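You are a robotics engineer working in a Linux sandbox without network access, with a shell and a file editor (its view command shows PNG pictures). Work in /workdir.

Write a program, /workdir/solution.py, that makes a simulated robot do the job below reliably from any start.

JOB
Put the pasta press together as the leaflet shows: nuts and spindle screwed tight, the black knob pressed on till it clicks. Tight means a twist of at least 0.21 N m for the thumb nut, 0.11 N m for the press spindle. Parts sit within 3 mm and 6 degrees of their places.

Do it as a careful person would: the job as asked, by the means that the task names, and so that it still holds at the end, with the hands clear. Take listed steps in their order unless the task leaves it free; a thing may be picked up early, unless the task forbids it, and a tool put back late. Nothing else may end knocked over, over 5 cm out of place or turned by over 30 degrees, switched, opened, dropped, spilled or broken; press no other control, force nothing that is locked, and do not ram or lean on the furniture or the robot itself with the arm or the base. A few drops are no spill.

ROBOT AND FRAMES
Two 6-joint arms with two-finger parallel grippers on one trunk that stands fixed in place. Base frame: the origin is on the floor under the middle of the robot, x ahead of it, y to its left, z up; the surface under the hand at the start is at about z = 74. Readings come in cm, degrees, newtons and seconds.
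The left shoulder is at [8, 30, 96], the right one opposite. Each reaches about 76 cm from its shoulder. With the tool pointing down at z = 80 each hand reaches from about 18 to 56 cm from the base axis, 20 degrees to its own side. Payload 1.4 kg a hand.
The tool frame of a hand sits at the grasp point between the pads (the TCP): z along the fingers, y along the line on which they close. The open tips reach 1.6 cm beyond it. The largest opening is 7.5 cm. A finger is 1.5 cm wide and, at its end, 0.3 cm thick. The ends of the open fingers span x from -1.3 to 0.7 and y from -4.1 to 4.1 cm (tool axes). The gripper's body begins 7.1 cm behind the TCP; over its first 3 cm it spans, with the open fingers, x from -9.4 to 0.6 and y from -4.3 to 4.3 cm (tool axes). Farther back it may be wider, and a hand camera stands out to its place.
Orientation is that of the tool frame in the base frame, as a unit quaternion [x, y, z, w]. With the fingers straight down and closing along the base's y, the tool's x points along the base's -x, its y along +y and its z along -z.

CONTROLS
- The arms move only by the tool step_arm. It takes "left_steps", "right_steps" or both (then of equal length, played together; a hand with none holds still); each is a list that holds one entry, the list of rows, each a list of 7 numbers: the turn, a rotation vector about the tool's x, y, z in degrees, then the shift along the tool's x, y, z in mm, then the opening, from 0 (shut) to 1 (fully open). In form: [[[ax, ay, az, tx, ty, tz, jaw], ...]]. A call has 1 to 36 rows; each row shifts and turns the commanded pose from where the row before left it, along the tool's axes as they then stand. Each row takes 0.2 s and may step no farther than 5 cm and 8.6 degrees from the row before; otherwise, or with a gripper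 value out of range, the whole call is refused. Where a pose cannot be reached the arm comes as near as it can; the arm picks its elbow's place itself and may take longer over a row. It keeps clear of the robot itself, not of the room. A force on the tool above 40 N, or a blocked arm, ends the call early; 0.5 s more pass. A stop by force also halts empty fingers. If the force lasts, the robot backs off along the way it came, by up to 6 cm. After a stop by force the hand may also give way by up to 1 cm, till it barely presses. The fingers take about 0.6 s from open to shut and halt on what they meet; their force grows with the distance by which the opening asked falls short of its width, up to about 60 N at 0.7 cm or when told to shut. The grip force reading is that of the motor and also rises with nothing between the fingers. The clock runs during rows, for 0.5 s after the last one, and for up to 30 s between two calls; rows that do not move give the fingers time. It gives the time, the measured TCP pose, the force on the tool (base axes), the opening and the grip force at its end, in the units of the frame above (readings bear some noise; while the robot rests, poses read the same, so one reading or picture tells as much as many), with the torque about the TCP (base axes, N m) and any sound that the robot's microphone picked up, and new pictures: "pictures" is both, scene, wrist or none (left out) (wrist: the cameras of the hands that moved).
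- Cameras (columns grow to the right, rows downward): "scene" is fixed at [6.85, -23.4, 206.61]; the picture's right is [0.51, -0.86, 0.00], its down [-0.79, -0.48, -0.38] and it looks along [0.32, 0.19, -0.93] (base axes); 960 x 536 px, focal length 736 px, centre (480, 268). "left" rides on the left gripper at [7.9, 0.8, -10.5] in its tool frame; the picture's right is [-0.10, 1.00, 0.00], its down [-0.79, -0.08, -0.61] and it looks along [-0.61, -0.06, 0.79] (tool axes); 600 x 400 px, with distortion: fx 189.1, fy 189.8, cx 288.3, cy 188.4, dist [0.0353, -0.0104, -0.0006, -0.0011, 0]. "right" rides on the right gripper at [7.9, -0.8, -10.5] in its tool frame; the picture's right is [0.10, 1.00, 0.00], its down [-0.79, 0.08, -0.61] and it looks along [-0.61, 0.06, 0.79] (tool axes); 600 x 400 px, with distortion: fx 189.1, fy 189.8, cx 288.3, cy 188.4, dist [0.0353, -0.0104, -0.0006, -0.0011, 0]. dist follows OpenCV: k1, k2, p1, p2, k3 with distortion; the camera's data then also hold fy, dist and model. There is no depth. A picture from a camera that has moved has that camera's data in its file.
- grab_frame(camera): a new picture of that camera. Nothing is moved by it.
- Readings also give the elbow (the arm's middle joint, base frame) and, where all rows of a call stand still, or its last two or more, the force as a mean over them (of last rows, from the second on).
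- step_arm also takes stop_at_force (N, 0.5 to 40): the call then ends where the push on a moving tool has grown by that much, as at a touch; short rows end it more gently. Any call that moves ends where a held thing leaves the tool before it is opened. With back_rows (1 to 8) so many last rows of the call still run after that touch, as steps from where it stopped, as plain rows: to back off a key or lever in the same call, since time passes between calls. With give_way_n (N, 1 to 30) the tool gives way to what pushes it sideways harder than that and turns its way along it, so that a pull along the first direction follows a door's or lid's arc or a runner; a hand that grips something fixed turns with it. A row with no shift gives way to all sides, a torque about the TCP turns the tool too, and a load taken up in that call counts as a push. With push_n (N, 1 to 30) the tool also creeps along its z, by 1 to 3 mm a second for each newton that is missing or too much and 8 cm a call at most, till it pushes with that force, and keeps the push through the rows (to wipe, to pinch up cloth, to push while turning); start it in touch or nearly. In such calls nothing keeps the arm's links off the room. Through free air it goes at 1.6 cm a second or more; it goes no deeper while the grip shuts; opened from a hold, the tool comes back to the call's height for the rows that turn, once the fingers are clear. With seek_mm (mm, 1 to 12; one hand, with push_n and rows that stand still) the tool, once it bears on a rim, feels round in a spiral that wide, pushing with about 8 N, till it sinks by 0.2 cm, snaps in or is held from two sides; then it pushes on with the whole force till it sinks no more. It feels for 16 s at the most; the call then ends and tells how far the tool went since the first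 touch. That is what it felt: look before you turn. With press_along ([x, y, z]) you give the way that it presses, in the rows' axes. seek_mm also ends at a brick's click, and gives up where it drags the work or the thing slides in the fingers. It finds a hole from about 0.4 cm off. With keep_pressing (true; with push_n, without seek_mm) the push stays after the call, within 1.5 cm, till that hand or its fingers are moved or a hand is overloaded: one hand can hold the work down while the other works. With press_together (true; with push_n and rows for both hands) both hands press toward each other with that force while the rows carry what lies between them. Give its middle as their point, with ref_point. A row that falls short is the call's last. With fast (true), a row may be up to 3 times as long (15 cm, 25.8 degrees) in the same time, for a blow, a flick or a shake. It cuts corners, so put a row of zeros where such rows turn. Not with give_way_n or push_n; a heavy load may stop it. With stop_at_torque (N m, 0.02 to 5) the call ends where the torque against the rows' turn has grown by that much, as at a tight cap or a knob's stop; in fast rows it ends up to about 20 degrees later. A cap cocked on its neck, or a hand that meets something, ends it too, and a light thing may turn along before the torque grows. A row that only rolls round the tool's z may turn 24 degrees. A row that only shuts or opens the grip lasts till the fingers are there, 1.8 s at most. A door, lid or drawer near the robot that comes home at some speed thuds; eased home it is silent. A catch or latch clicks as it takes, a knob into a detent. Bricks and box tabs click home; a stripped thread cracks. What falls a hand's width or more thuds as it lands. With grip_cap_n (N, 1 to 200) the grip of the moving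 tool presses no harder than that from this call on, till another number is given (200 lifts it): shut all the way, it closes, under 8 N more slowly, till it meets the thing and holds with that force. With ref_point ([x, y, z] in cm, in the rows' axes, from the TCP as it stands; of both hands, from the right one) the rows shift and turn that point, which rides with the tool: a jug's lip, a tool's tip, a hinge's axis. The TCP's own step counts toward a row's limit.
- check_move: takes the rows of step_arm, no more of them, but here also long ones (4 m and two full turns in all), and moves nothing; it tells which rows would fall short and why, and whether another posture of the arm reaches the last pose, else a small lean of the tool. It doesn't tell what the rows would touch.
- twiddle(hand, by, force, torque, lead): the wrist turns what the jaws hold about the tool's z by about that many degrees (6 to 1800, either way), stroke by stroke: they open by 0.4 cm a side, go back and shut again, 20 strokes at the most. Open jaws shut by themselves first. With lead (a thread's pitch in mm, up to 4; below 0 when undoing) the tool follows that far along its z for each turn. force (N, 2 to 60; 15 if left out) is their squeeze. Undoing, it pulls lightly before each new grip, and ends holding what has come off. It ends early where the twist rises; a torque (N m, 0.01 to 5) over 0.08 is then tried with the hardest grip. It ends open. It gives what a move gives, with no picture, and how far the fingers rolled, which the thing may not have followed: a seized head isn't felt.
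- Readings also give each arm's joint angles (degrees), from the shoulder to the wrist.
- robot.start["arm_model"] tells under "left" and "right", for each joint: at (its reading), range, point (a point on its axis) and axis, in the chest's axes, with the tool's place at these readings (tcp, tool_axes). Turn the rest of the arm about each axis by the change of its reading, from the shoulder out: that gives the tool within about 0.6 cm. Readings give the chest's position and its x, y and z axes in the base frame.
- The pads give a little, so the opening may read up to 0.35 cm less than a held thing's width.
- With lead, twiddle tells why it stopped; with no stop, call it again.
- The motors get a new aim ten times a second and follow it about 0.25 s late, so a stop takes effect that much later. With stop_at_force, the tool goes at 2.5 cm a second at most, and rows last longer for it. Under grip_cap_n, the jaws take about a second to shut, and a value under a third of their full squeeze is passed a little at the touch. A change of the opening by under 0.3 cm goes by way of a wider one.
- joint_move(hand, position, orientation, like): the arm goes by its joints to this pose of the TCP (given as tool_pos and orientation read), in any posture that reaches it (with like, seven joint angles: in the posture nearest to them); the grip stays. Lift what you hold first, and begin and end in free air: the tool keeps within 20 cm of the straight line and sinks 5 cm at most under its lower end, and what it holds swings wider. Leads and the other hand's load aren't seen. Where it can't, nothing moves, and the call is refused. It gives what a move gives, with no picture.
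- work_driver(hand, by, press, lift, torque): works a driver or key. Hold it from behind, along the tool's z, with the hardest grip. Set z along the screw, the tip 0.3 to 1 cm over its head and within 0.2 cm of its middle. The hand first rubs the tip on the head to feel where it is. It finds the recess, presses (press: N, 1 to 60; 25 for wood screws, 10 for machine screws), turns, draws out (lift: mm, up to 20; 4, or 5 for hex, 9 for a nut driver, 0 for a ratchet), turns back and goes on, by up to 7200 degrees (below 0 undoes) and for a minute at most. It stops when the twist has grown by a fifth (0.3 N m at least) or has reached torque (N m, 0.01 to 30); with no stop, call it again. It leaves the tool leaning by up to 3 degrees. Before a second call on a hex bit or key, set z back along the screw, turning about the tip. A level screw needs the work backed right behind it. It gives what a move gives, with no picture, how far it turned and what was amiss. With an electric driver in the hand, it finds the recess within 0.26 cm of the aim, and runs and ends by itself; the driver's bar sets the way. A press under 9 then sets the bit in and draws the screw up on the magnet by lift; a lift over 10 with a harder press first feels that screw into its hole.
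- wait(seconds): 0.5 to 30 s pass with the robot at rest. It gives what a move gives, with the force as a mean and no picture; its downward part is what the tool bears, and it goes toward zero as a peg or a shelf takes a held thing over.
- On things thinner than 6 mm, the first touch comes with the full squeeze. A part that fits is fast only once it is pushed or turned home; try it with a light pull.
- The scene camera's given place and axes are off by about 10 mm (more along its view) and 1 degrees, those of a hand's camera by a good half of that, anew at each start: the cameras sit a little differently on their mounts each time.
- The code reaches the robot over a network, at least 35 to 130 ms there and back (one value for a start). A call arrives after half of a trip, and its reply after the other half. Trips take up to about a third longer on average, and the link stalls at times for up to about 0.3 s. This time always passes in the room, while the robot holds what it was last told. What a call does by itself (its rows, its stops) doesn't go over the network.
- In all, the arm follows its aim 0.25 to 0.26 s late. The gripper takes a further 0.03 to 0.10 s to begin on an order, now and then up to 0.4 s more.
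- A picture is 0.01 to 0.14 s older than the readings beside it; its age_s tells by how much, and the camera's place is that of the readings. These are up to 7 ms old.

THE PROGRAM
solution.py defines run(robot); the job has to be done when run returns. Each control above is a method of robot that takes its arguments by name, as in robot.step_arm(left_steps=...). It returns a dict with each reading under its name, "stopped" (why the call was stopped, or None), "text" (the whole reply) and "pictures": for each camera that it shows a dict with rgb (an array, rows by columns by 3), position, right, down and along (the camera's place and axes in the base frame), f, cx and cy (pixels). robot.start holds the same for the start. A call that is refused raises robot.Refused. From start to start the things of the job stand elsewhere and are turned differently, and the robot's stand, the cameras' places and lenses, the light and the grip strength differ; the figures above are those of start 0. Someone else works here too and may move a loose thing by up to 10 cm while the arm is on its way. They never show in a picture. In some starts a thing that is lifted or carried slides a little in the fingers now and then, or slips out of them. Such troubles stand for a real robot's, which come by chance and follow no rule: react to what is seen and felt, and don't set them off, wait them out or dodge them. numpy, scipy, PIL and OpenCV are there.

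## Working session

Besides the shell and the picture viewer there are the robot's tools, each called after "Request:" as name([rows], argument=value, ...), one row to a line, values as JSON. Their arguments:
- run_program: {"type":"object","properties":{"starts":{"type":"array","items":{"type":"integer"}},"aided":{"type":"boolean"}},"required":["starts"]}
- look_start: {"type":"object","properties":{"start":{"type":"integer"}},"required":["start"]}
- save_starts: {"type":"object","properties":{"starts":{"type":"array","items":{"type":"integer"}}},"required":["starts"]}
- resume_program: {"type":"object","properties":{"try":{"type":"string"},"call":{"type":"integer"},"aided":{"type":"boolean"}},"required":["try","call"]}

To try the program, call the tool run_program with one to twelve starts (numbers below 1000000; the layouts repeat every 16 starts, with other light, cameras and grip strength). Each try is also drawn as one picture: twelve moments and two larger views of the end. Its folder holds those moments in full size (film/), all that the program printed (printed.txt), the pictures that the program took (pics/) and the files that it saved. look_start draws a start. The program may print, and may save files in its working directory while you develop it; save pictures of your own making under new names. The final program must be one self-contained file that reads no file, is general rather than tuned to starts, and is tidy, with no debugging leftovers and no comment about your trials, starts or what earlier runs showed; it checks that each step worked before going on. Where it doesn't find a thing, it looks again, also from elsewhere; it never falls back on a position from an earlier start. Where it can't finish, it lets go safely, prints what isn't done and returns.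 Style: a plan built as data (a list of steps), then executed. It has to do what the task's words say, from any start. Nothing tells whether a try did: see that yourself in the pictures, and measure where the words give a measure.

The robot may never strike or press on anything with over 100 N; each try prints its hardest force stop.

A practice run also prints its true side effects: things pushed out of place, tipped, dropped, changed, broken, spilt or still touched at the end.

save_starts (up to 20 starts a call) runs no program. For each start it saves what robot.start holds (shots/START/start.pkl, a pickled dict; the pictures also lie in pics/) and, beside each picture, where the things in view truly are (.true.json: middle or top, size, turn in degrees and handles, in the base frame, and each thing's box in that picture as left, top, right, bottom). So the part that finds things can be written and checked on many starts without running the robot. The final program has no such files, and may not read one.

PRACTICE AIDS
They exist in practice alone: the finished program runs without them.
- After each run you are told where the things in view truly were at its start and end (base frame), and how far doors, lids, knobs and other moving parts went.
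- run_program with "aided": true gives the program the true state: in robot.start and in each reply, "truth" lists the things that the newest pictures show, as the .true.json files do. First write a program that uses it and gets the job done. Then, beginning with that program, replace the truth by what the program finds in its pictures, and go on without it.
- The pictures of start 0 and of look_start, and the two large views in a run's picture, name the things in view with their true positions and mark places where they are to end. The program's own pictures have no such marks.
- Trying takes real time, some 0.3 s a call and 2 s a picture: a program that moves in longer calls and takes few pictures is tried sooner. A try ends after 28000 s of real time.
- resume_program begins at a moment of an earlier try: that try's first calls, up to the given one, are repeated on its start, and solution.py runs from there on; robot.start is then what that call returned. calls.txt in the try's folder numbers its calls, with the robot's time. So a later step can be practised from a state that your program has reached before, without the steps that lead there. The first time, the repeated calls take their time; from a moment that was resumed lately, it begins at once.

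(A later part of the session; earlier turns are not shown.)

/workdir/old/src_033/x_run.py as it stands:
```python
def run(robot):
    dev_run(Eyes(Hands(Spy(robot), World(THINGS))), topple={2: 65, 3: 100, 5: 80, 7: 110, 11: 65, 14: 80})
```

Request:
run_program(starts=[0,2,3,5,6,8,9,11,12,15,17,20], aided=true)

```text
start 0: the program ran to its end; ended at 862 s after 277 calls; force stops 0; side effects: pp piston is still touched; picture: runs/039_start0/film.png
truly, at the start (base frame, cm): pasta die middle [46.3, 8.3, 75.0], turned -73.0 degrees; press barrel middle [49.3, 30.2, 78.2], turned -82.0 degrees; press piston middle [48.1, 21.6, 76.1], turned -118.0 degrees; press yoke middle [35.6, -16.2, 75.1], turned -106.0 degrees; hand wheel middle [62.2, -25.4, 75.1], turned -97.0 degrees; thumb nut middle [59.5, -0.5, 74.8], turned -76.0 degrees; thumb nut middle [51.2, -18.8, 74.8], turned -97.0 degrees; press spindle middle [48.5, -38.0, 80.3], turned -90.0 degrees; spindle knob middle [51.8, 15.3, 75.0], turned -99.0 degrees; leaflet middle [74.7, 5.3, 87.3], turned -95.0 degrees
truly, at the end (base frame, cm): pasta die middle [50.0, -5.0, 80.0], turned -120.0 degrees; press barrel middle [50.1, -5.0, 83.9], turned -82.0 degrees; press piston middle [36.0, 27.6, 94.2], turned -105.0 degrees; press yoke middle [35.6, -16.2, 75.1], turned -106.0 degrees; hand wheel middle [62.2, -25.4, 75.1], turned -97.0 degrees; thumb nut middle [59.5, -0.5, 74.8], turned -76.0 degrees; thumb nut middle [51.2, -18.8, 74.8], turned -97.0 degrees; press spindle middle [48.5, -38.0, 80.3], turned -90.0 degrees; spindle knob middle [51.8, 15.3, 75.0], turned -99.0 degrees
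FAILED put the piston in the barrel

start 2: the program ran to its end; ended at 1174 s after 492 calls; force stops 0; side effects: pp spindle was dropped, not set down; pp yoke was dropped, not set down; pp wheel was dropped, not set down; picture: runs/039_start2/film.png
truly, at the start (base frame, cm): pasta die middle [33.2, 1.4, 75.0], turned -78.0 degrees; press barrel middle [39.7, 27.3, 78.2], turned -90.0 degrees; press piston middle [47.0, 21.2, 76.1], turned -108.0 degrees; press yoke middle [40.5, -18.4, 75.1], turned -72.0 degrees; hand wheel middle [63.5, -19.1, 75.1], turned -102.0 degrees; thumb nut middle [61.3, 6.2, 74.8], turned -121.0 degrees; thumb nut middle [50.5, -23.2, 74.8], turned -83.0 degrees; spindle knob middle [43.3, 10.2, 75.0], turned -113.0 degrees
truly, at the end (base frame, cm): press barrel middle [49.9, -4.9, 83.9], turned -139.0 degrees; press piston middle [49.9, -4.8, 83.1], turned -100.0 degrees; press yoke middle [50.0, -5.0, 89.3], turned -91.0 degrees; hand wheel middle [66.4, 15.8, 75.1], turned 121.0 degrees; thumb nut middle [61.3, 6.2, 74.8], turned -121.0 degrees; thumb nut middle [51.8, -22.0, 74.8], turned -174.0 degrees; press spindle middle [50.0, -5.0, 90.9], turned 86.0 degrees; spindle knob middle [43.3, 10.2, 75.0], turned -113.0 degrees
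FAILED put the wheel on the spindle

start 3: the program ran to its end; ended at 725 s after 288 calls; force stops 0; side effects: none; picture: runs/039_start3/film.png
truly, at the start (base frame, cm): pasta die middle [44.1, 11.9, 75.0], turned -81.0 degrees; press barrel middle [62.6, 23.3, 78.2], turned -127.0 degrees; press piston middle [35.8, 13.3, 76.1], turned -86.0 degrees; press yoke middle [41.7, -23.8, 75.1], turned -119.0 degrees; hand wheel middle [53.6, -27.6, 75.1], turned -81.0 degrees; thumb nut middle [58.2, 10.8, 74.8], turned -76.0 degrees; thumb nut middle [50.3, -18.9, 74.8], turned -97.0 degrees; press spindle middle [48.5, -38.0, 80.3], turned -90.0 degrees; spindle knob middle [45.4, 19.6, 75.0], turned -88.0 degrees; leaflet middle [75.6, -14.9, 87.3], turned -100.0 degrees
truly, at the end (base frame, cm): press barrel middle [50.1, -5.0, 83.9], turned -123.0 degrees; press yoke middle [43.4, -17.6, 75.8], turned -79.0 degrees; hand wheel middle [53.6, -27.6, 75.1], turned -81.0 degrees; thumb nut middle [58.2, 10.8, 74.8], turned -76.0 degrees; thumb nut middle [50.3, -18.9, 74.8], turned -97.0 degrees; press spindle middle [48.5, -38.0, 80.3], turned -90.0 degrees; spindle knob middle [45.4, 19.6, 75.0], turned -88.0 degrees
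FAILED slide the yoke over the posts

start 5: the program ran to its end; ended at 683 s after 243 calls; force stops 0; side effects: pp piston on the floor; picture: runs/039_start5/film.png
truly, at the start (base frame, cm): pasta die middle [45.5, 8.4, 75.0], turned -99.0 degrees; press barrel middle [58.1, 26.1, 78.2], turned -92.0 degrees; press piston middle [48.3, 19.0, 76.1], turned -100.0 degrees; press yoke middle [37.1, -16.2, 75.1], turned -87.0 degrees; hand wheel middle [58.1, -29.9, 75.1], turned -92.0 degrees; thumb nut middle [53.9, 10.8, 74.8], turned -85.0 degrees; thumb nut middle [47.0, -20.7, 74.8], turned -72.0 degrees; press spindle middle [48.5, -38.0, 80.3], turned -90.0 degrees; spindle knob middle [59.6, 17.7, 75.0], turned -94.0 degrees; leaflet middle [76.9, -10.2, 87.3], turned -85.0 degrees
truly, at the end (base frame, cm): pasta die middle [50.0, -5.0, 80.0], turned -69.0 degrees; press barrel middle [50.1, -5.1, 83.9], turned -88.0 degrees; press yoke middle [37.1, -16.2, 75.1], turned -87.0 degrees; hand wheel middle [58.1, -29.9, 75.1], turned -92.0 degrees; thumb nut middle [53.9, 10.8, 74.8], turned -85.0 degrees; thumb nut middle [47.0, -20.7, 74.8], turned -72.0 degrees; press spindle middle [48.5, -38.0, 80.3], turned -90.0 degrees; spindle knob middle [59.6, 17.7, 75.0], turned -94.0 degrees
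FAILED put the piston in the barrel

start 6: the program ran to its end; ended at 1436 s after 503 calls; force stops 0; side effects: pp spindle is still touched; pp spindle was dropped, not set down; pp yoke was dropped, not set down; pp piston was dropped, not set down; picture: runs/039_start6/film.png
truly, at the start (base frame, cm): pasta die middle [47.7, 11.2, 75.0], turned -74.0 degrees; press barrel middle [65.9, 13.6, 78.2], turned -73.0 degrees; press piston middle [37.0, 14.6, 76.1], turned -72.0 degrees; press yoke middle [38.7, -14.6, 75.1], turned -92.0 degrees; hand wheel middle [57.8, -28.8, 75.1], turned -85.0 degrees; thumb nut middle [61.4, 6.5, 74.8], turned -83.0 degrees; thumb nut middle [52.7, -18.3, 74.8], turned -60.0 degrees; spindle knob middle [47.4, 18.0, 75.0], turned -89.0 degrees; leaflet middle [80.6, -14.5, 87.3], turned -71.0 degrees
truly, at the end (base frame, cm): press barrel middle [50.0, -5.0, 83.9], turned -58.0 degrees; press piston middle [50.1, -5.1, 83.1], turned -14.0 degrees; press yoke middle [49.9, -4.9, 88.9], turned -90.0 degrees; hand wheel middle [57.8, -28.8, 75.1], turned -85.0 degrees; thumb nut middle [61.4, 6.5, 74.8], turned -83.0 degrees; thumb nut middle [52.7, -19.1, 74.8], turned -58.0 degrees; press spindle middle [35.2, 26.8, 93.0], turned 123.0 degrees; spindle knob middle [47.4, 18.0, 75.0], turned -89.0 degrees
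FAILED tighten the spindle

start 8: the program ran to its end; ended at 499 s after 131 calls; force stops 0; side effects: none; picture: runs/039_start8/film.png
truly, at the start (base frame, cm): pasta die middle [36.5, 6.2, 75.0], turned -103.0 degrees; press barrel middle [44.4, 29.9, 78.2], turned -91.0 degrees; press piston middle [40.9, 17.4, 76.1], turned -67.0 degrees; press yoke middle [37.4, -26.3, 75.1], turned -87.0 degrees; hand wheel middle [57.6, -27.4, 75.1], turned -99.0 degrees; thumb nut middle [59.7, 6.4, 74.8], turned -122.0 degrees; thumb nut middle [48.8, -23.5, 74.8], turned -108.0 degrees; spindle knob middle [57.7, 15.3, 75.0], turned -74.0 degrees; leaflet middle [76.7, -13.7, 87.3], turned -85.0 degrees
truly, at the end (base frame, cm): pasta die middle [49.9, -5.0, 80.0], turned -63.0 degrees; press barrel middle [57.0, 8.8, 76.7], turned -119.0 degrees; press piston middle [40.9, 17.4, 76.1], turned -67.0 degrees; press yoke middle [37.4, -26.3, 75.1], turned -87.0 degrees; hand wheel middle [57.6, -27.4, 75.1], turned -99.0 degrees; thumb nut middle [63.0, 4.5, 74.8], turned -149.0 degrees; thumb nut middle [48.8, -23.5, 74.8], turned -108.0 degrees; press spindle middle [48.5, -38.0, 80.3], turned -90.0 degrees; spindle knob middle [57.7, 15.3, 75.0], turned -74.0 degrees
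FAILED stand the barrel over the die

start 9: the program ran to its end; ended at 739 s after 304 calls; force stops 0; side effects: none; picture: runs/039_start9/film.png
truly, at the start (base frame, cm): pasta die middle [48.5, 10.4, 75.0], turned -78.0 degrees; press barrel middle [59.4, 22.3, 78.2], turned -88.0 degrees; press piston middle [47.1, 19.9, 76.1], turned -60.0 degrees; press yoke middle [43.6, -23.9, 75.1], turned -101.0 degrees; hand wheel middle [55.7, -27.5, 75.1], turned -85.0 degrees; thumb nut middle [59.2, 5.1, 74.8], turned -99.0 degrees; thumb nut middle [51.3, -17.9, 74.8], turned -98.0 degrees; press spindle middle [48.5, -38.0, 80.3], turned -90.0 degrees; spindle knob middle [54.7, 15.9, 75.0], turned -107.0 degrees; leaflet middle [72.9, -9.1, 87.3], turned -88.0 degrees
truly, at the end (base frame, cm): press barrel middle [50.0, -5.0, 83.9], turned -78.0 degrees; press piston middle [50.0, -5.0, 83.1], turned -20.0 degrees; hand wheel middle [55.7, -27.5, 75.1], turned -85.0 degrees; thumb nut middle [59.2, 5.1, 74.8], turned -99.0 degrees; thumb nut middle [51.3, -17.9, 74.8], turned -98.0 degrees; press spindle middle [48.5, -38.0, 80.3], turned -90.0 degrees; spindle knob middle [54.7, 15.9, 75.0], turned -107.0 degrees; leaflet middle [72.9, -9.1, 87.3], turned -88.0 degrees
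FAILED slide the yoke over the posts

start 11: the program ran to its end; ended at 892 s after 346 calls; force stops 0; side effects: pp yoke is still touched; picture: runs/039_start11/film.png
truly, at the start (base frame, cm): pasta die middle [38.8, -0.3, 75.0], turned -107.0 degrees; press barrel middle [65.3, 12.9, 78.2], turned -109.0 degrees; press piston middle [46.3, 19.4, 76.1], turned -114.0 degrees; press yoke middle [35.2, -24.8, 75.1], turned -90.0 degrees; hand wheel middle [58.5, -31.8, 75.1], turned -92.0 degrees; thumb nut middle [58.0, 7.9, 74.8], turned -125.0 degrees; thumb nut middle [52.4, -23.8, 74.8], turned -83.0 degrees; spindle knob middle [58.2, 18.4, 75.0], turned -128.0 degrees
truly, at the end (base frame, cm): press barrel middle [50.0, -5.0, 83.9], turned 13.0 degrees; press piston middle [50.1, -5.1, 83.1], turned -100.0 degrees; press yoke middle [-0.1, -12.3, 15.1], turned 16.0 degrees; hand wheel middle [58.5, -31.8, 75.1], turned -92.0 degrees; thumb nut middle [58.0, 7.9, 74.8], turned -125.0 degrees; thumb nut middle [52.4, -23.8, 74.8], turned -83.0 degrees; press spindle middle [48.5, -38.0, 80.3], turned -90.0 degrees; spindle knob middle [58.2, 18.4, 75.0], turned -128.0 degrees
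FAILED slide the yoke over the posts

start 12: the program ran to its end; ended at 674 s after 238 calls; force stops 0; side effects: none; picture: runs/039_start12/film.png
truly, at the start (base frame, cm): pasta die middle [48.4, 9.1, 75.0], turned -66.0 degrees; press barrel middle [64.7, 15.6, 78.2], turned -129.0 degrees; press piston middle [42.7, 18.5, 76.1], turned -99.0 degrees; press yoke middle [43.6, -23.4, 75.1], turned -73.0 degrees; hand wheel middle [57.8, -28.4, 75.1], turned -98.0 degrees; thumb nut middle [56.1, 9.1, 74.8], turned -87.0 degrees; thumb nut middle [55.4, -18.7, 74.8], turned -74.0 degrees; press spindle middle [48.5, -38.0, 80.3], turned -90.0 degrees; spindle knob middle [57.5, 14.9, 75.0], turned -64.0 degrees
truly, at the end (base frame, cm): press barrel middle [50.0, -4.9, 83.9], turned -114.0 degrees; press piston middle [50.0, -4.9, 83.1], turned -83.0 degrees; press yoke middle [50.0, -4.9, 89.3], turned 90.0 degrees; hand wheel middle [57.8, -28.4, 75.1], turned -98.0 degrees; thumb nut middle [56.1, 9.1, 74.8], turned -87.0 degrees; thumb nut middle [55.4, -18.7, 74.8], turned -74.0 degrees; spindle knob middle [57.5, 14.9, 75.0], turned -64.0 degrees
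FAILED set the spindle in the yoke

start 15: the program ran to its end; ended at 523 s after 178 calls; force stops 0; side effects: none; picture: runs/039_start15/film.png
truly, at the start (base frame, cm): pasta die middle [39.0, 11.7, 75.0], turned -116.0 degrees; press barrel middle [45.5, 29.5, 78.2], turned -79.0 degrees; press piston middle [47.2, 10.7, 76.1], turned -84.0 degrees; press yoke middle [41.6, -17.3, 75.1], turned -78.0 degrees; hand wheel middle [54.5, -28.5, 75.1], turned -92.0 degrees; thumb nut middle [54.6, 11.4, 74.8], turned -98.0 degrees; thumb nut middle [54.2, -19.7, 74.8], turned -70.0 degrees; spindle knob middle [52.4, 16.8, 75.0], turned -70.0 degrees; leaflet middle [78.6, -14.9, 87.3], turned -70.0 degrees
truly, at the end (base frame, cm): press barrel middle [49.9, -4.9, 83.9], turned -80.0 degrees; press piston middle [49.9, -5.0, 83.1], turned -60.0 degrees; press yoke middle [58.1, -5.0, 75.1], turned -84.0 degrees; hand wheel middle [54.5, -28.5, 75.1], turned -92.0 degrees; thumb nut middle [54.6, 11.4, 74.8], turned -98.0 degrees; thumb nut middle [54.2, -19.7, 74.8], turned -70.0 degrees; press spindle middle [48.5, -38.0, 80.3], turned -90.0 degrees; spindle knob middle [52.4, 16.8, 75.0], turned -70.0 degrees
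FAILED slide the yoke over the posts

start 17: the program ran to its end; ended at 1302 s after 539 calls; force stops 0; side effects: none; picture: runs/039_start17/film.png
truly, at the start (base frame, cm): pasta die middle [34.7, -0.3, 75.0], turned -82.0 degrees; press barrel middle [39.7, 27.7, 78.2], turned -124.0 degrees; press piston middle [48.6, 21.4, 76.1], turned -98.0 degrees; press yoke middle [35.7, -13.5, 75.1], turned -71.0 degrees; hand wheel middle [43.4, -27.5, 75.1], turned -89.0 degrees; thumb nut middle [41.1, 8.5, 74.8], turned -125.0 degrees; thumb nut middle [51.6, -19.6, 74.8], turned -77.0 degrees; press spindle middle [48.5, -38.0, 80.3], turned -90.0 degrees; spindle knob middle [47.6, 7.3, 75.0], turned -81.0 degrees; leaflet middle [73.9, -0.5, 87.3], turned -86.0 degrees
truly, at the end (base frame, cm): press barrel middle [50.0, -5.0, 83.9], turned -126.0 degrees; press piston middle [50.0, -5.1, 83.1], turned -89.0 degrees; press yoke middle [50.0, -5.0, 89.3], turned -90.0 degrees; hand wheel middle [50.0, -5.0, 94.2], turned 8.0 degrees; thumb nut middle [49.8, 13.4, 74.8], turned -144.0 degrees; thumb nut middle [51.6, -19.6, 74.8], turned -77.0 degrees; press spindle middle [50.0, -5.0, 90.9], turned -50.0 degrees; spindle knob middle [50.0, -5.0, 96.5], turned 79.0 degrees
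done

start 20: the program ran to its end; ended at 1226 s after 472 calls; force stops 0; side effects: none; picture: runs/039_start20/film.png
truly, at the start (base frame, cm): pasta die middle [39.3, 7.0, 75.0], turned -73.0 degrees; press barrel middle [47.0, 30.2, 78.2], turned -125.0 degrees; press piston middle [45.6, 18.3, 76.1], turned -124.0 degrees; press yoke middle [43.6, -22.4, 75.1], turned -58.0 degrees; hand wheel middle [63.6, -21.4, 75.1], turned -110.0 degrees; thumb nut middle [48.7, 8.2, 74.8], turned -81.0 degrees; thumb nut middle [53.0, -23.9, 74.8], turned -101.0 degrees; press spindle middle [48.5, -38.0, 80.3], turned -90.0 degrees; spindle knob middle [53.6, 7.1, 75.0], turned -79.0 degrees; leaflet middle [75.4, 9.0, 87.3], turned -92.0 degrees
truly, at the end (base frame, cm): press barrel middle [50.1, -5.0, 83.9], turned -126.0 degrees; press yoke middle [50.0, -5.0, 89.3], turned 89.0 degrees; hand wheel middle [50.0, -5.0, 94.2], turned -60.0 degrees; thumb nut middle [48.7, 8.2, 74.8], turned -81.0 degrees; thumb nut middle [52.8, -23.8, 74.8], turned -99.0 degrees; press spindle middle [50.0, -5.0, 90.9], turned -179.0 degrees; spindle knob middle [71.8, 49.4, 75.1], turned -31.0 degrees
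FAILED press the knob on
```

```bash
cd /workdir; cat tmp/fk.out | tail -30; ls; ls src; wc -l src/*
```

```text
0 calls 679 pics 192 robot s 935 cpu 52 margin 2.4 1:l4 2:l5 3:l6 4:r2 5:l5 6:l4 7:r4 8:r4 9:l2 10:r2 11:r4 12:r3 13:r3 14:l2 15:-0
1 calls 686 pics 194 robot s 941 cpu 433 margin 2.4 1:l3 2:l3 3:l4 4:r3 5:l17 6:l33 7:r68 8:r62 9:l27 10:r44 11:r53 12:r49 13:r29 14:l34 15:-4
8 calls 683 pics 194 robot s 936 cpu 48 margin 2.3 1:l3 2:l5 3:l6 4:r3 5:l5 6:l2 7:r3 8:r3 9:l2 10:r2 11:r4 12:r4 13:r3 14:l3 15:-0
9 calls 684 pics 194 robot s 944 cpu 418 margin 2.3 1:l2 2:l5 3:l4 4:r2 5:l7 6:l17 7:r57 8:r65 9:l36 10:r38 11:r59 12:r61 13:r30 14:l30 15:-4
build.py
old
pics
runs
shots
solution.py
src
start0
tmp
a_geom.py
b_shapes.py
c_models.py
d_picture.py
e_world.py
f_find.py
g_plan.py
h_hands.py
header.txt
i_eyes.py
j_tasks.py
k_run.py
x_dev.py
x_run.py
   123 src/a_geom.py
   129 src/b_shapes.py
    79 src/c_models.py
   141 src/d_picture.py
   257 src/e_world.py
   171 src/f_find.py
   151 src/g_plan.py
   151 src/h_hands.py
     8 src/header.txt
   170 src/i_eyes.py
   528 src/j_tasks.py
    56 src/k_run.py
   111 src/x_dev.py
     4 src/x_run.py
  2079 total
```

```bash
cd /workdir; cat src/j_tasks.py
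```

```text
from i_eyes import *  # build:drop

# Where a part is pinched above its foot, its width there, and the height that the fingers have to pass.
Grip = namedtuple("Grip", "height width top")
GRIPS = {"die": Grip(1.8, 4.6, 2.0), "barrel": Grip(7.3, 5.6, 8.5), "piston": Grip(3.6, 2.2, 4.2),
         "yoke": Grip(1.25, 3.6, 2.2), "nut": Grip(1.25, 3.0, 1.6), "spindle": Grip(6.6, 2.8, 8.0),
         "wheel": Grip(2.1, 2.9, 2.3), "knob": Grip(1.25, 2.2, 2.1)}
# How a part is moved: by which hand, its lean against the part, and the tool poses that take it and let it go.
Way = namedtuple("Way", "cost hand lean pinch place direct")
# How far a threaded part is turned at a time, at what pace, and the growth of the twist that ends it.
Swing = namedtuple("Swing", "degrees pace stop")


class Task:
    """The work of one step. `do` raises Trouble where something fails, and may then be called again."""

    def __init__(self, eyes, step):
        self.eyes, self.hands, self.world = eyes, eyes.hands, eyes.world
        self.part, self.spec, self.hand = step.part, step.spec, None

    @property
    def thing(self):
        return self.world.things[self.part]

    @property
    def grip(self):
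        return GRIPS[self.thing.kind]

    @property
    def arm(self):
        return self.world.arms[self.hand]

    @property
    def height(self):
        return self.thing.pose[2, 3]

    def spot(self, z):
        return np.array([0.0, self.spec.y, z])

    def glide(self, *poses, **options):
        return self.hands.glide(self.hand, *poses, **options)

    def look(self, **options):
        return self.eyes.look(self.hand, OTHER[self.hand], **options)

    def distance_to(self, pose):
        return np.linalg.norm(pose[:3, 3] - self.arm.tool.pose[:3, 3])

    def settle(self, pose, within):
        """Whether the tool rests near enough to a pose; if not, it comes down to it anew."""
        near = self.distance_to(pose) < within
        if not near:
            note("  resettle", self.arm.tool.pose[:3, 3] - pose[:3, 3])  # dev
            self.hands.sink_to(self.hand, pose)
        return near

    def shut(self):
        """Shut the fingers and see that the part is between them."""
        self.hands.set_jaw(self.hand, 0.0)
        if not -0.55 < self.arm.opening - self.grip.width < 0.3:
            note("  opening", self.arm.opening)  # dev
            self.hands.set_jaw(self.hand, self.grip.width + 1.2)
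            raise Trouble(f"the fingers missed the {self.part}")

    def twist_felt(self):
        """The torque with which the part resists a clockwise turn about its axis, in N m."""
        force, torque = (self.hands.reply[self.hand + name] for name in ("_contact_force", "_ft_torque"))
        return torque[2] + np.cross((self.arm.tool.pose[:3, 3] - self.spot(0)) / 100, force)[2]

    def abandon(self):
        """Leave nothing in the fingers."""


class Survey(Task):
    shift = np.zeros(3)

    def do(self):
        shift, self.shift = self.shift, self.world.random.uniform((-4, -3, 0), (2, 3, 4))
        self.eyes.survey(shift)


class StandClear(Task):
    def do(self):
        for hand in SIDE:
            if self.world.arms[hand].tied:
                self.eyes.park(hand)


class SetDown(Task):
    """Picks a part up and lowers it into its place."""
    TIP, FROM_ABOVE, MOST_TILT, MOST_OFFSET, SLACK = 0, (False, True), 4.5, 0.27, 0.25
    way, origin, heading, offset, arrived, tried = None, None, 0.0, np.zeros(3), False, ()

    def do(self):
        if self.thing.parent is None:
            self.arrived |= self.over_its_place()
            if self.arrived and self.rests_in_place():
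                return
            self.eyes.search()
            if not self.thing.known:
                raise Trouble(f"the {self.part} is nowhere in sight")
            self.pick()
        if not self.way.direct:
            self.put_down(self.way.place)
            self.eyes.examine(self.thing)
            raise Trouble(f"the {self.part} lay so that it had to be turned first")
        self.carry()
        for _ in range(3):
            self.steer(self.spec.entry + 0.5)
            if self.enter(0.65):
                break
            self.draw_out()
            self.thing.loosen_in_hand(3.0, 0.25)
            self.look(tries=4)
        else:
            raise Trouble(f"the {self.part} does not go in")
        self.lower()
        self.release()
        if not self.rests_in_place():
            raise Trouble(f"the {self.part} does not rest in its place")

    def placing_headings(self, bearing):
        if self.spec.stop < POST_TOP - 6:
            return [0]
        return [-90, 90] if self.thing.kind == "yoke" else bearing + np.arange(-70, 71, 10)

    def over_its_place(self):
        return np.linalg.norm((self.thing.pose[:3, 3] - self.spot(0))[:2]) < 1.5 and self.height > 3

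    def upright(self):
        return self.thing.pose[2, 2] > 0.8

    def gape(self):
        return min(self.grip.width + (0.9 if self.over_its_place() else 2.0), FULL_OPENING)

    def pinches(self, pose, lean):
        """Tool poses that pinch the part from above where it has this pose, leaning by so much against its axis."""
        height = self.grip.top - self.grip.height if self.thing.pose[2, 2] < -0.8 else self.grip.height
        headings = (-90, 90) if self.thing.kind == "yoke" else range(0, 360, 5)
        pinches = (pose @ pinch_pose(height * UP, heading, lean) for heading in headings)
        return [pinch for pinch in pinches if pinch[2, 2] < 0 and abs(pinch[2, 1]) < 0.5]

    def direct_ways(self, wide, narrow):
        """The ways in which a hand, opened wide to take and narrow to let go, can bring the part into its place."""
        spec, there = self.spec, self.spot(self.spec.stop + self.grip.height)
        headings = self.placing_headings(wide.arm.bearing(there))
        for lean in range(15, 56, 5) if self.upright() else range(55, 91, 5):
            cost, place = narrow.easiest([pinch_pose(there, heading, lean + self.TIP) for heading in headings], spec.entry - spec.stop + 2.5)
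            if place is not None:
                more, pinch = wide.easiest(self.pinches(self.thing.pose, lean), 4, self.tried)
                yield Way(cost + more + lean / 40, wide.arm.hand, lean, pinch, place, direct=True)

    def turning_ways(self, wide, narrow):
        """The ways in which a hand can lay the part down in the open: upright, or else on its side and crosswise."""
        kind, spot = self.thing.kind, wide.free_spot()
        tilts = [0, 10] * (kind != "spindle") + [90, 100] * (not self.upright())
        rests = [(tilt, shifted(resting(kind, wide.arm.bearing(spot) + aside, tilt), spot)) for tilt in tilts for aside in (-80, 80)]
        for lean in range(-135, 136, 5):
            cost, pinch = wide.easiest(self.pinches(self.thing.pose, lean), 4, self.tried)
            for tilt, rest in rests if pinch is not None else ():
                more, place = narrow.easiest(self.pinches(rest, lean), 4)
                yield Way(cost + more + tilt / 10, wide.arm.hand, lean, pinch, place, direct=False)

    def choose_way(self):
        """The nearer hand takes the part unless that is hard. A part caught over its place is taken as it was left."""
        thing, best = self.thing, Way(np.inf, *[None] * 5)
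        if self.way is not None and self.over_its_place():
            return self.way._replace(pinch=pinch_pose(apply(thing.pose, self.grip.height * UP), self.heading, self.way.lean + self.TIP))
        nearer = "left" if thing.pose[1, 3] > 0 else "right"
        for ways in (self.direct_ways, self.turning_ways):
            for hand in (nearer, OTHER[nearer]):
                if best.cost > 5:
                    spaces = (Space(self.world, self.world.arms[hand], opening, [thing], []) for opening in (self.gape(), self.grip.width + 0.6))
                    best = min([best, *ways(*spaces)], key=lambda way: way.cost)
            if best.hand is not None:
                note("  grip", best.cost, best.hand, best.lean, heading_of(best.pinch), heading_of(best.place), best.direct, best.pinch[2, :3], best.place[2, :3])  # dev
                return best
        thing.known = False
        raise Trouble(f"no hand has room to take the {self.part}")

    def pick(self):
        hands, thing, grip = self.hands, self.thing, self.grip
        self.way = self.choose_way()
        self.hand, self.heading, self.tried = self.way.hand, heading_of(self.way.place), (*self.tried, self.way.pinch)
        pinch = inv(thing.pose) @ self.way.pinch
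        above = grip.top - grip.height if self.upright() else grip.width / 2

        def aim(up):
            return shifted(thing.pose @ pinch, up * UP)

        def expect(up, within):
            note("    settle expect", within, self.distance_to(aim(up)))  # dev
            if self.distance_to(aim(up)) > within:
                thing.known = False
                raise Trouble(f"the fingers do not get down to the {self.part}")

        self.eyes.park(OTHER[self.hand])
        hands.jaw[self.hand] = self.gape()
        hands.travel(self.hand, aim(above + 3.5))
        for up in (above + 1.6, 0):
            self.eyes.check_around(self.hand, thing)
            self.glide(aim(up), pace=0.4)
            expect(up, within=1.2)
        for _ in range(2):
            self.eyes.look(self.hand)
            if self.settle(aim(0), within=0.16):
                break
        note("  pick error", untwist(inv(aim(0)) @ self.arm.tool.pose) * [57, 57, 57, 10, 10, 10])  # dev
        expect(0, within=0.5)
        self.shut()
        self.origin, self.arrived = self.arm.tool.pose, False
        hands.hold(self.hand, thing)
        self.glide(shifted(self.origin, (4.5 if thing.kind == "spindle" else 3) * UP), pace=0.6)
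        self.eyes.look(self.hand)

    def attitude(self, turned_by):
        """The tool's axes when it holds the part upright."""
        local, level = self.thing.local, turn("z", self.heading + turned_by) @ DOWN
        axis = level @ local[:3, 2]
        R = rot(unit(np.cross(axis, UP)) * np.arccos(np.clip(axis[2], -1, 1))) @ level
        return turn("z", -wrap(azimuth(R @ local[:3, 0]), 180)) @ R if self.thing.kind == "yoke" else R

    def carrying_pose(self, z, turned_by=0.0):
        """The tool pose that holds the part over its place, with its foot at this height."""
        R = self.attitude(turned_by)
        return frame(R, self.spot(z) + self.offset - R @ self.thing.local[:3, 3])

    def work_poses(self):
        return [self.carrying_pose(z) for z in (self.spec.stop, self.spec.entry + 3)]

    def draw_out(self):
        if self.over_its_place() and self.height < self.spec.entry + 1:
            self.glide(shifted(self.arm.tool.pose, (self.spec.entry + 1.5 - self.height) * UP), pace=0.3, quiver=0.4)

    def carry(self):
        self.draw_out()
        self.offset = np.zeros(3)
        self.eyes.observe(OTHER[self.hand], self.spot(self.spec.entry), self.thing.kind, self.work_poses())
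        self.hands.travel(self.hand, self.carrying_pose(self.spec.entry + 1.7))

    def steer(self, z):
        """Bring the part to a height over its place, watched by both hands' cameras."""

        def there(within):
            miss = self.spot(z) - self.thing.pose[:3, 3]
            return np.linalg.norm(miss[:2]) < within and abs(miss[2]) < 0.3

        for within in (0.06, 0.06, 0.08, 0.1, 0.12):
            self.look()
            if there(within):
                return
            for _ in range(3):
                self.hands.sink_to(self.hand, self.carrying_pose(z))
                if there(0.05):
                    break

    def enter(self, depth):
        """Lower the part till it has entered its place; where it meets a rim, feel round for the opening."""
        inside, rim = (self.carrying_pose(self.spec.entry - d) for d in (depth, 0))
        spiral = [shifted(rim, turn("z", a) @ [0.08 + a / 3600, 0, 0]) for a in range(0, 1081, 45)]

        def entered():
            note("  enter", self.thing.pose[:3, 3], self.hands.reply[self.hand + "_contact_force"])  # dev
            return self.height < self.spec.entry - depth / 2

        self.glide(inside, pace=0.18)
        if not entered():
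            self.glide(inside, pace=0.18, push=1.0, quiver=0.4)
        if not entered():
            self.glide(shifted(rim, 0.2 * UP), rim, pace=0.18)
            self.glide(*spiral, rim, inside, pace=0.12, push=3.0, quiver=0.5)
        self.look()
        return entered() and np.linalg.norm((self.spot(0) - self.thing.pose[:3, 3])[:2]) < 0.45

    def trim(self):
        """Lean the command against the part's offset from the axis."""
        self.offset = np.clip(self.offset + 0.5 * (self.spot(0) - self.thing.pose[:3, 3]) * [1, 1, 0], -0.4, 0.4)

    def lower(self):
        for push in (0, 2, 4, 6):
            self.glide(self.carrying_pose(self.spec.stop), pace=0.25, push=push, quiver=0.4 + push / 15)
            self.look()
            if self.height < self.spec.stop + self.SLACK:
                return
            self.trim()
            self.glide(self.carrying_pose(self.height + 0.2), pace=0.25, quiver=0.4)
        raise Trouble(f"the {self.part} sticks on its way down")

    def release(self):
        self.glide(self.arm.tool.pose, push=WEIGHT[self.thing.kind], quiver=0.4)
        self.thing.put(self.thing.pose, 2.0, 0.15)
        self.hands.set_jaw(self.hand, self.arm.opening + 0.9)
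        self.glide(shifted(self.arm.tool.pose, 3 * UP))

    def rests_in_place(self):
        """Whether the cameras show the part on its seat. If it is caught higher up, that is where it is known to be."""
        thing, spec = self.thing, self.spec
        seat = frame(turn("z", heading_of(thing.pose)), self.spot(spec.seat))
        guesses = [shifted(seat, up * UP) for up in np.arange(0, spec.entry - spec.seat + 0.6, 0.6)] + [thing.pose]
        for from_above in self.FROM_ABOVE:
            if from_above:
                self.eyes.inspect(self.spot(spec.seat + self.grip.top))
            thing.known = True
            thing.put(seat, 2.0, 0.15)
            if self.seen_seated(self.look(), guesses):
                thing.put(frame(turn("z", heading_of(thing.pose)), [*thing.pose[:2, 3], spec.seat]), (0, 0, 0.5), (0.03, 0.03, 0))
                thing.mounted = True
                return True
        return False

    def seen_seated(self, views, guesses):
        find_among(self.world, views, self.thing, guesses)
        pose = self.thing.pose
        note("  seen", self.thing.known, pose[:3, 3], np.degrees(pose[:2, 2]))  # dev
        return (self.thing.known and pose[2, 2] > np.cos(np.radians(self.MOST_TILT))
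                and np.linalg.norm(pose[:3, 3] - self.spot(self.spec.seat)) < self.MOST_OFFSET)

    def put_down(self, pose):
        self.hands.travel(self.hand, shifted(pose, 4 * UP))
        self.eyes.look(self.hand)
        self.glide(shifted(pose, -0.15 * UP), pace=0.25, quiver=0.4)
        self.release()

    def abandon(self):
        """Leave the part in its place if it has entered there, else put it back where it was taken from."""
        if self.thing.parent is None:
            return
        if self.over_its_place() and self.height < self.spec.entry - 0.3:
            self.release()
        else:
            self.draw_out()
            self.put_down(self.origin)


class LayIn(SetDown):
    """The posts leave the hand room only if it leans further than the table allows, so the die goes in near edge first."""
    TIP, MOST_TILT, MOST_OFFSET = 10, 5.0, 0.38

    def attitude(self, turned_by):
        return tool_pose(np.zeros(3), self.heading, self.way.lean + self.TIP)[:3, :3]

    def lower(self):
        """With its near edge drawn against the rim, the die's far edge clears the rim as it drops."""
        self.offset = np.array([-0.3, 0.0, 0.0])
        self.glide(self.carrying_pose(self.height), pace=0.12)
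        super().lower()


class DropIn(SetDown):
    """Lets the piston sink into the barrel, in whose shade its top shows as a lighter grey disc."""
    FROM_ABOVE, SLACK = (True,), 0.8

    def seen_seated(self, views, guesses):
        view = min(views, key=lambda view: np.linalg.norm(view.camera[:2, 3]))
        middles = square(0.2, 0.05)[:, None] + self.spot(self.spec.seat + self.grip.top)
        ring = np.array([turn("z", a)[:, 0] for a in range(0, 360, 15)])
        disc, round_it = (sample(view.picture.rgb + 1, view.picture.project(apply(inv(view.camera), middles + radius * ring)))
                          for radius in self.grip.width / 2 + np.array([-0.2, 0.2]))
        note("  disc", np.median(disc.sum(2) / round_it.sum(2), axis=1).max(), np.median(disc[..., 0] / disc[..., 2]))  # dev
        if np.median(disc.sum(2) / round_it.sum(2), axis=1).max() > 1.12 and np.median(disc[..., 0] / disc[..., 2]) < 1.7:
            self.thing.put(guesses[0], 0, 0)
            return True
        find_among(self.world, views, self.thing, [pose for pose in guesses if pose[2, 3] + self.grip.top > self.spec.entry])
        return False


class KeyOn(SetDown):
    """Sets the wheel on the spindle, turned so that the hexagon takes it."""
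    HEXAGON_TOP, PLAY = 21.35, 9.5

    def placing_headings(self, bearing):
        return [bearing + 35]

    def work_poses(self):
        return [self.carrying_pose(z, by) for by in (0, -40, -80) for z in (self.spec.stop, self.spec.entry + 3)]

    def lower(self):
        for by in range(0, -71, -5):
            self.glide(self.carrying_pose(self.HEXAGON_TOP + 0.2, min(by + 5, 0)), self.carrying_pose(self.HEXAGON_TOP + 0.2, by), pace=0.18, quiver=0.4)
            self.trim()
            self.glide(self.carrying_pose(self.HEXAGON_TOP - 0.7, by), pace=0.12, push=1.5, quiver=0.4)
            note("  key", by, self.thing.pose[:3, 3])  # dev
            if self.height < self.HEXAGON_TOP - 0.45:
                break
        else:
            raise Trouble("the wheel does not slip over the hexagon")
        self.heading += by
        self.offset = np.zeros(3)
        try:
            super().lower()
            self.centre()
        finally:
            self.heading -= by

    def centre(self):
        """Turn on till the hexagon's flanks bear, and back to the middle of the play."""
        for by in range(-2, -21, -2):
            self.glide(self.carrying_pose(self.spec.stop, by), pace=0.25)
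            dev_key(self, by)  # dev
            if self.twist_felt() > 0.25:
                break
        self.glide(self.carrying_pose(self.spec.stop, wrap(heading_of(self.arm.tool.pose) - self.heading) + self.PLAY), pace=0.25)


class PressOn(SetDown):
    """Presses the knob on till it clicks."""

    def pick(self):
        super().pick()
        self.hands.heard = ""

    def lower(self):
        for push in (3, 6, 10, 14, 18):
            self.trim()
            self.glide(self.carrying_pose(self.spec.stop), pace=0.18, push=push, quiver=0.4)
            if push >= 10 and re.search("snap|click", self.hands.heard):
                return
        raise Trouble("the knob does not click")


class RunDown(Task):
    """Turns a part down its thread, stroke by stroke, till it meets its seat."""
    LEAN, STROKE, MARGIN = 40, 120, 0.17
    BRISK, SLOW, NIBBLE = Swing(STROKE + 5, 0.6, 0.7), Swing(35, 0.15, 0.45), Swing(4.5, 0.3, 1.0)
    firm = 0

    def do(self):
        self.hand, self.firm = self.spec.hand, 0
        first, last = self.sweep()
        self.approach(first, last)
        for count in range(50):
            if not self.settle(self.holding_pose(first), within=0.25):
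                self.settle(self.holding_pose(first), within=0.25)
            self.shut()
            try:
                self.stroke(last)
            finally:
                self.glide(self.arm.tool.pose)
                self.hands.set_jaw(self.hand, self.grip.width + 1.2)
            self.glide(*map(self.holding_pose, np.linspace(first + wrap(heading_of(self.arm.tool.pose) - first), first, 12)))
            if count % 3 == 0 or self.finished():
                self.watch()
            if self.finished():
                self.glide(self.holding_pose(first, 3))
                return
            self.glide(self.holding_pose(first), pace=0.2)
        raise Trouble(f"the {self.part} does not come to its seat")

    def turn_left(self):
        """The degrees that the part has yet to turn, going by its height."""
        return (self.height - self.spec.seat) / self.spec.pitch * 360

    def finished(self):
        return self.firm >= 2 or self.turn_left() < 45

    def holding_pose(self, heading, up=0.0):
        return pinch_pose(self.thing.pose[:3, 3] + (self.spec.hold + up) * UP, heading, self.LEAN) @ frame(p=(0, 0, 0.2))

    def sweep(self):
        """The headings between which the hand can swing round the part."""
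        space = Space(self.world, self.arm, self.grip.width + 1.2, [self.thing], [])

        def end(way):
            heading = self.arm.bearing(self.spot(0))
            for _ in range(self.STROKE // 10):
                poses = [self.holding_pose(heading + 5 * way, up) for up in (self.spec.seat - self.height, 0, 3)]
                if any(joint_margin(self.arm.joints_for(pose)) < 4 or space.clearance(pose) < -0.1 for pose in poses):
                    break
                heading += 5 * way
            return heading

        note("  sweep", end(1), end(-1))  # dev
        return end(1), end(-1)

    def approach(self, first, last):
        work = [self.holding_pose(heading, up) for heading in np.linspace(first, last, 6) for up in (0, 3)]
        self.eyes.observe(OTHER[self.hand], self.spot(POST_TOP), self.thing.kind, work)
        self.hands.jaw[self.hand] = self.grip.width + 1.6
        self.hands.travel(self.hand, self.holding_pose(first, 3))
        for up in (1, 0):
            self.watch()
            self.glide(self.holding_pose(first, up), pace=0.3)

    def watch(self):
        """See that the part has come as far down the thread as its turns say."""
        if agreement(self.thing, *(view.support for view in self.look())) < 0.4:
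            note("  LOOSENED")  # dev
            self.thing.loosen(0, (0.05, 0.05, 0.3))
            self.look()

    def swing(self, grasp, degrees, manner):
        """Carry the part, gripped in the given pose, further clockwise round its axis. Returns whether it stopped early."""
        axis, pitch, start = frame(p=self.thing.pose[:3, 3]), self.spec.pitch, self.arm.tool.pose
        angles = wrap(heading_of(grasp) - heading_of(start)) + np.linspace(0, degrees, 2 + int(abs(degrees) / 10))[1:]
        poses = [axis @ frame(turn("z", -a), -pitch * a / 360 * UP) @ inv(axis) @ grasp for a in angles]
        stopped = self.glide(*poses, pace=manner.pace, push=1.0, stop_at_torque=manner.stop)
        turns = wrap(heading_of(start) - heading_of(self.arm.tool.pose)) / 360
        self.thing.local = shifted(self.thing.local, -pitch * turns * UP)
        if self.arm.opening < self.grip.width - 0.6:
            raise Trouble(f"the fingers came off the {self.part}")
        return stopped is not None

    def stroke(self, last):
        """Turn briskly well above the seat, slowly near it, and in nibbles once the part resists."""
        grasp, drag, resists = self.arm.tool.pose, self.hands.drag[self.hand], self.firm > 0
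        felt = []  # dev
        for _ in range(50):
            left, free = wrap(heading_of(self.arm.tool.pose) - last), self.turn_left() - 90
            if self.finished() or left < self.NIBBLE.degrees:
                break
            manner = self.NIBBLE if resists else self.BRISK if free > self.SLOW.degrees else self.SLOW
            resists |= self.swing(grasp, min(manner.degrees, left, max(free, self.SLOW.degrees)), manner)
            felt.append("BSN"[[self.BRISK, self.SLOW, self.NIBBLE].index(manner)] + "%.2f" % self.twist_felt())  # dev
            if self.twist_felt() - np.median(drag) > self.spec.twist + self.MARGIN:
                self.firm, resists = self.firm + 1, True
            elif manner is self.BRISK:
                drag.append(self.twist_felt())
        note("  stroke", round(self.turn_left()), np.median(drag), *felt)  # dev
        if self.firm >= 2 and self.turn_left() > 540:
            self.swing(grasp, wrap(heading_of(self.arm.tool.pose) - heading_of(grasp)), self.BRISK)
            raise Trouble(f"the {self.part} binds above its seat")


class Tighten(RunDown):
    """Turns a part down its thread till the twist on its seat has twice been well above what is asked."""

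    def finished(self):
        return self.firm >= 2
```

```bash
cd /workdir; cat src/k_run.py src/x_run.py; cat tmp/ev.sh tmp/lg.sh; cat build.py
```

```text
from j_tasks import *  # build:drop

# Heights are those of a part's foot above the table: where it meets its place, where it is let go, and where it rests.
Place = namedtuple("Place", "y entry stop seat")
Thread = namedtuple("Thread", "hand y hold seat pitch twist")
Step = namedtuple("Step", "words task part spec", defaults=[None, None])

LEFT_POST = Thread("left", POST_Y, hold=1.4, seat=15.97, pitch=0.125, twist=0.21)
RIGHT_POST = Thread("right", -POST_Y, hold=1.4, seat=15.97, pitch=0.125, twist=0.21)
BUSH = Thread("right", 0, hold=6.6, seat=11.38, pitch=0.2, twist=0.11)

# The yoke rocks on the barrel, so neither nut is tightened before both are down.
PLAN = [
    Step("find the base and the parts", Survey),
    Step("lay the die in the base", LayIn, "die", Place(0, entry=6.25, stop=5.35, seat=4.97)),
    Step("stand the barrel over the die", SetDown, "barrel", Place(0, entry=6.95, stop=5.65, seat=5.7)),
    Step("put the piston in the barrel", DropIn, "piston", Place(0, entry=14.15, stop=10.8, seat=7.0)),
    Step("slide the yoke over the posts", SetDown, "yoke", Place(0, entry=POST_TOP, stop=14.15, seat=14.2)),
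    Step("set the left nut on its post", SetDown, "left nut", Place(POST_Y, entry=POST_TOP, stop=16.6, seat=16.73)),
    Step("run the left nut down", RunDown, "left nut", LEFT_POST),
    Step("set the right nut on its post", SetDown, "right nut", Place(-POST_Y, entry=POST_TOP, stop=16.6, seat=16.73)),
    Step("tighten the right nut", Tighten, "right nut", RIGHT_POST),
    Step("tighten the left nut", Tighten, "left nut", LEFT_POST),
    Step("try the right nut again", Tighten, "right nut", RIGHT_POST),
    Step("set the spindle in the yoke", SetDown, "spindle", Place(0, entry=16.35, stop=12.5, seat=12.58)),
    Step("tighten the spindle", Tighten, "spindle", BUSH),
    Step("put the wheel on the spindle", KeyOn, "wheel", Place(0, entry=22.4, stop=18.9, seat=19.0)),
    Step("press the knob on", PressOn, "knob", Place(0, entry=22.4, stop=21.3, seat=21.4)),
    Step("take the hands away", StandClear),
]
THINGS = ["base", "leaflet", "yoke", "wheel", "die", "piston", "barrel", "spindle", "stand", "knob", "left nut", "right nut"]
ATTEMPTS = 10


def accomplish(task, words):
    for _ in range(ATTEMPTS):
        try:
            task.do()
            return True
        except Trouble as trouble:
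            print(f"Trouble in the step '{words}': {trouble}.")
            note("TROUBLE", trouble)  # dev
    return False


def run(robot):
    eyes = Eyes(Hands(robot, World(THINGS)))
    for index, step in enumerate(PLAN):
        task = step.task(eyes, step)
        if not accomplish(task, step.words):
            for retreat in (task.abandon, StandClear(eyes, step).do):
                with suppress(Trouble):
                    retreat()
            print("Not done: " + "; ".join(later.words for later in PLAN[index:]) + ".")
            return
    print("The pasta press is put together.")
def run(robot):
    rng = np.random.default_rng()
    dev_drops({k: int(rng.random() < p) for k, p in dict(die=.35, barrel=.3, piston=.35, yoke=.6, spindle=.4, wheel=.8, knob=.9).items()}, 0.7)
    dev_run(Eyes(Hands(Spy(robot), World(THINGS))), skip=range(5, 11))
#!/bin/bash
tmp/lg.sh $1 | grep "DROP\|TROUBLE\|examined\|stopped\|$2" | grep -v "harness\|stop_at_torque" | uniq -c | sed 's/^ *1 //;s/^ *//;s/TROUBLE/T/' | cut -c1-130
#!/bin/bash
d=/workdir/runs/$1; [ -d $d ] || d=$(ls -d /workdir/runs/$1* | head -1)
grep -v "^  lean\|settle\|stop_at_torque': 0.[0-9]*}  F" $d/log.txt | sed 's/ base [0-9/ ]*/ /;s/the torque grew.*measured one//;s/(array//;s/np.int64\|np.float64//g;s/  */ /g' | uniq | cut -c1-200
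"""python build.py [extra.py ...]: joins src/[a-w]_*.py (and the extras) into solution.py"""
import glob,sys,re
files=sorted(glob.glob('src/[a-w]_*.py'))+sys.argv[1:]
dev=len(sys.argv)>1
imports,body=[],[]
for f in files:
    lines=[]
    for l in open(f).read().split('\n'):
        if l.endswith('# build:drop') or (l.endswith('# dev') and not dev): continue
        if re.match(r'(import|from) \w',l):
            if l not in imports: imports.append(l)
            continue
        lines.append(l)
    body.append('\n'.join(lines).strip('\n'))
head=open('src/header.txt').read() if glob.glob('src/header.txt') else ''
open('solution.py','w').write(head+'\n'.join(sorted(imports,key=lambda l:(l.split()[1].split('.')[0] in('cv2','numpy','scipy'),l.startswith('from'),l)))+'\n\n'+'\n\n\n'.join(body)+'\n')
compile(open('solution.py').read(),'solution.py','exec')
```

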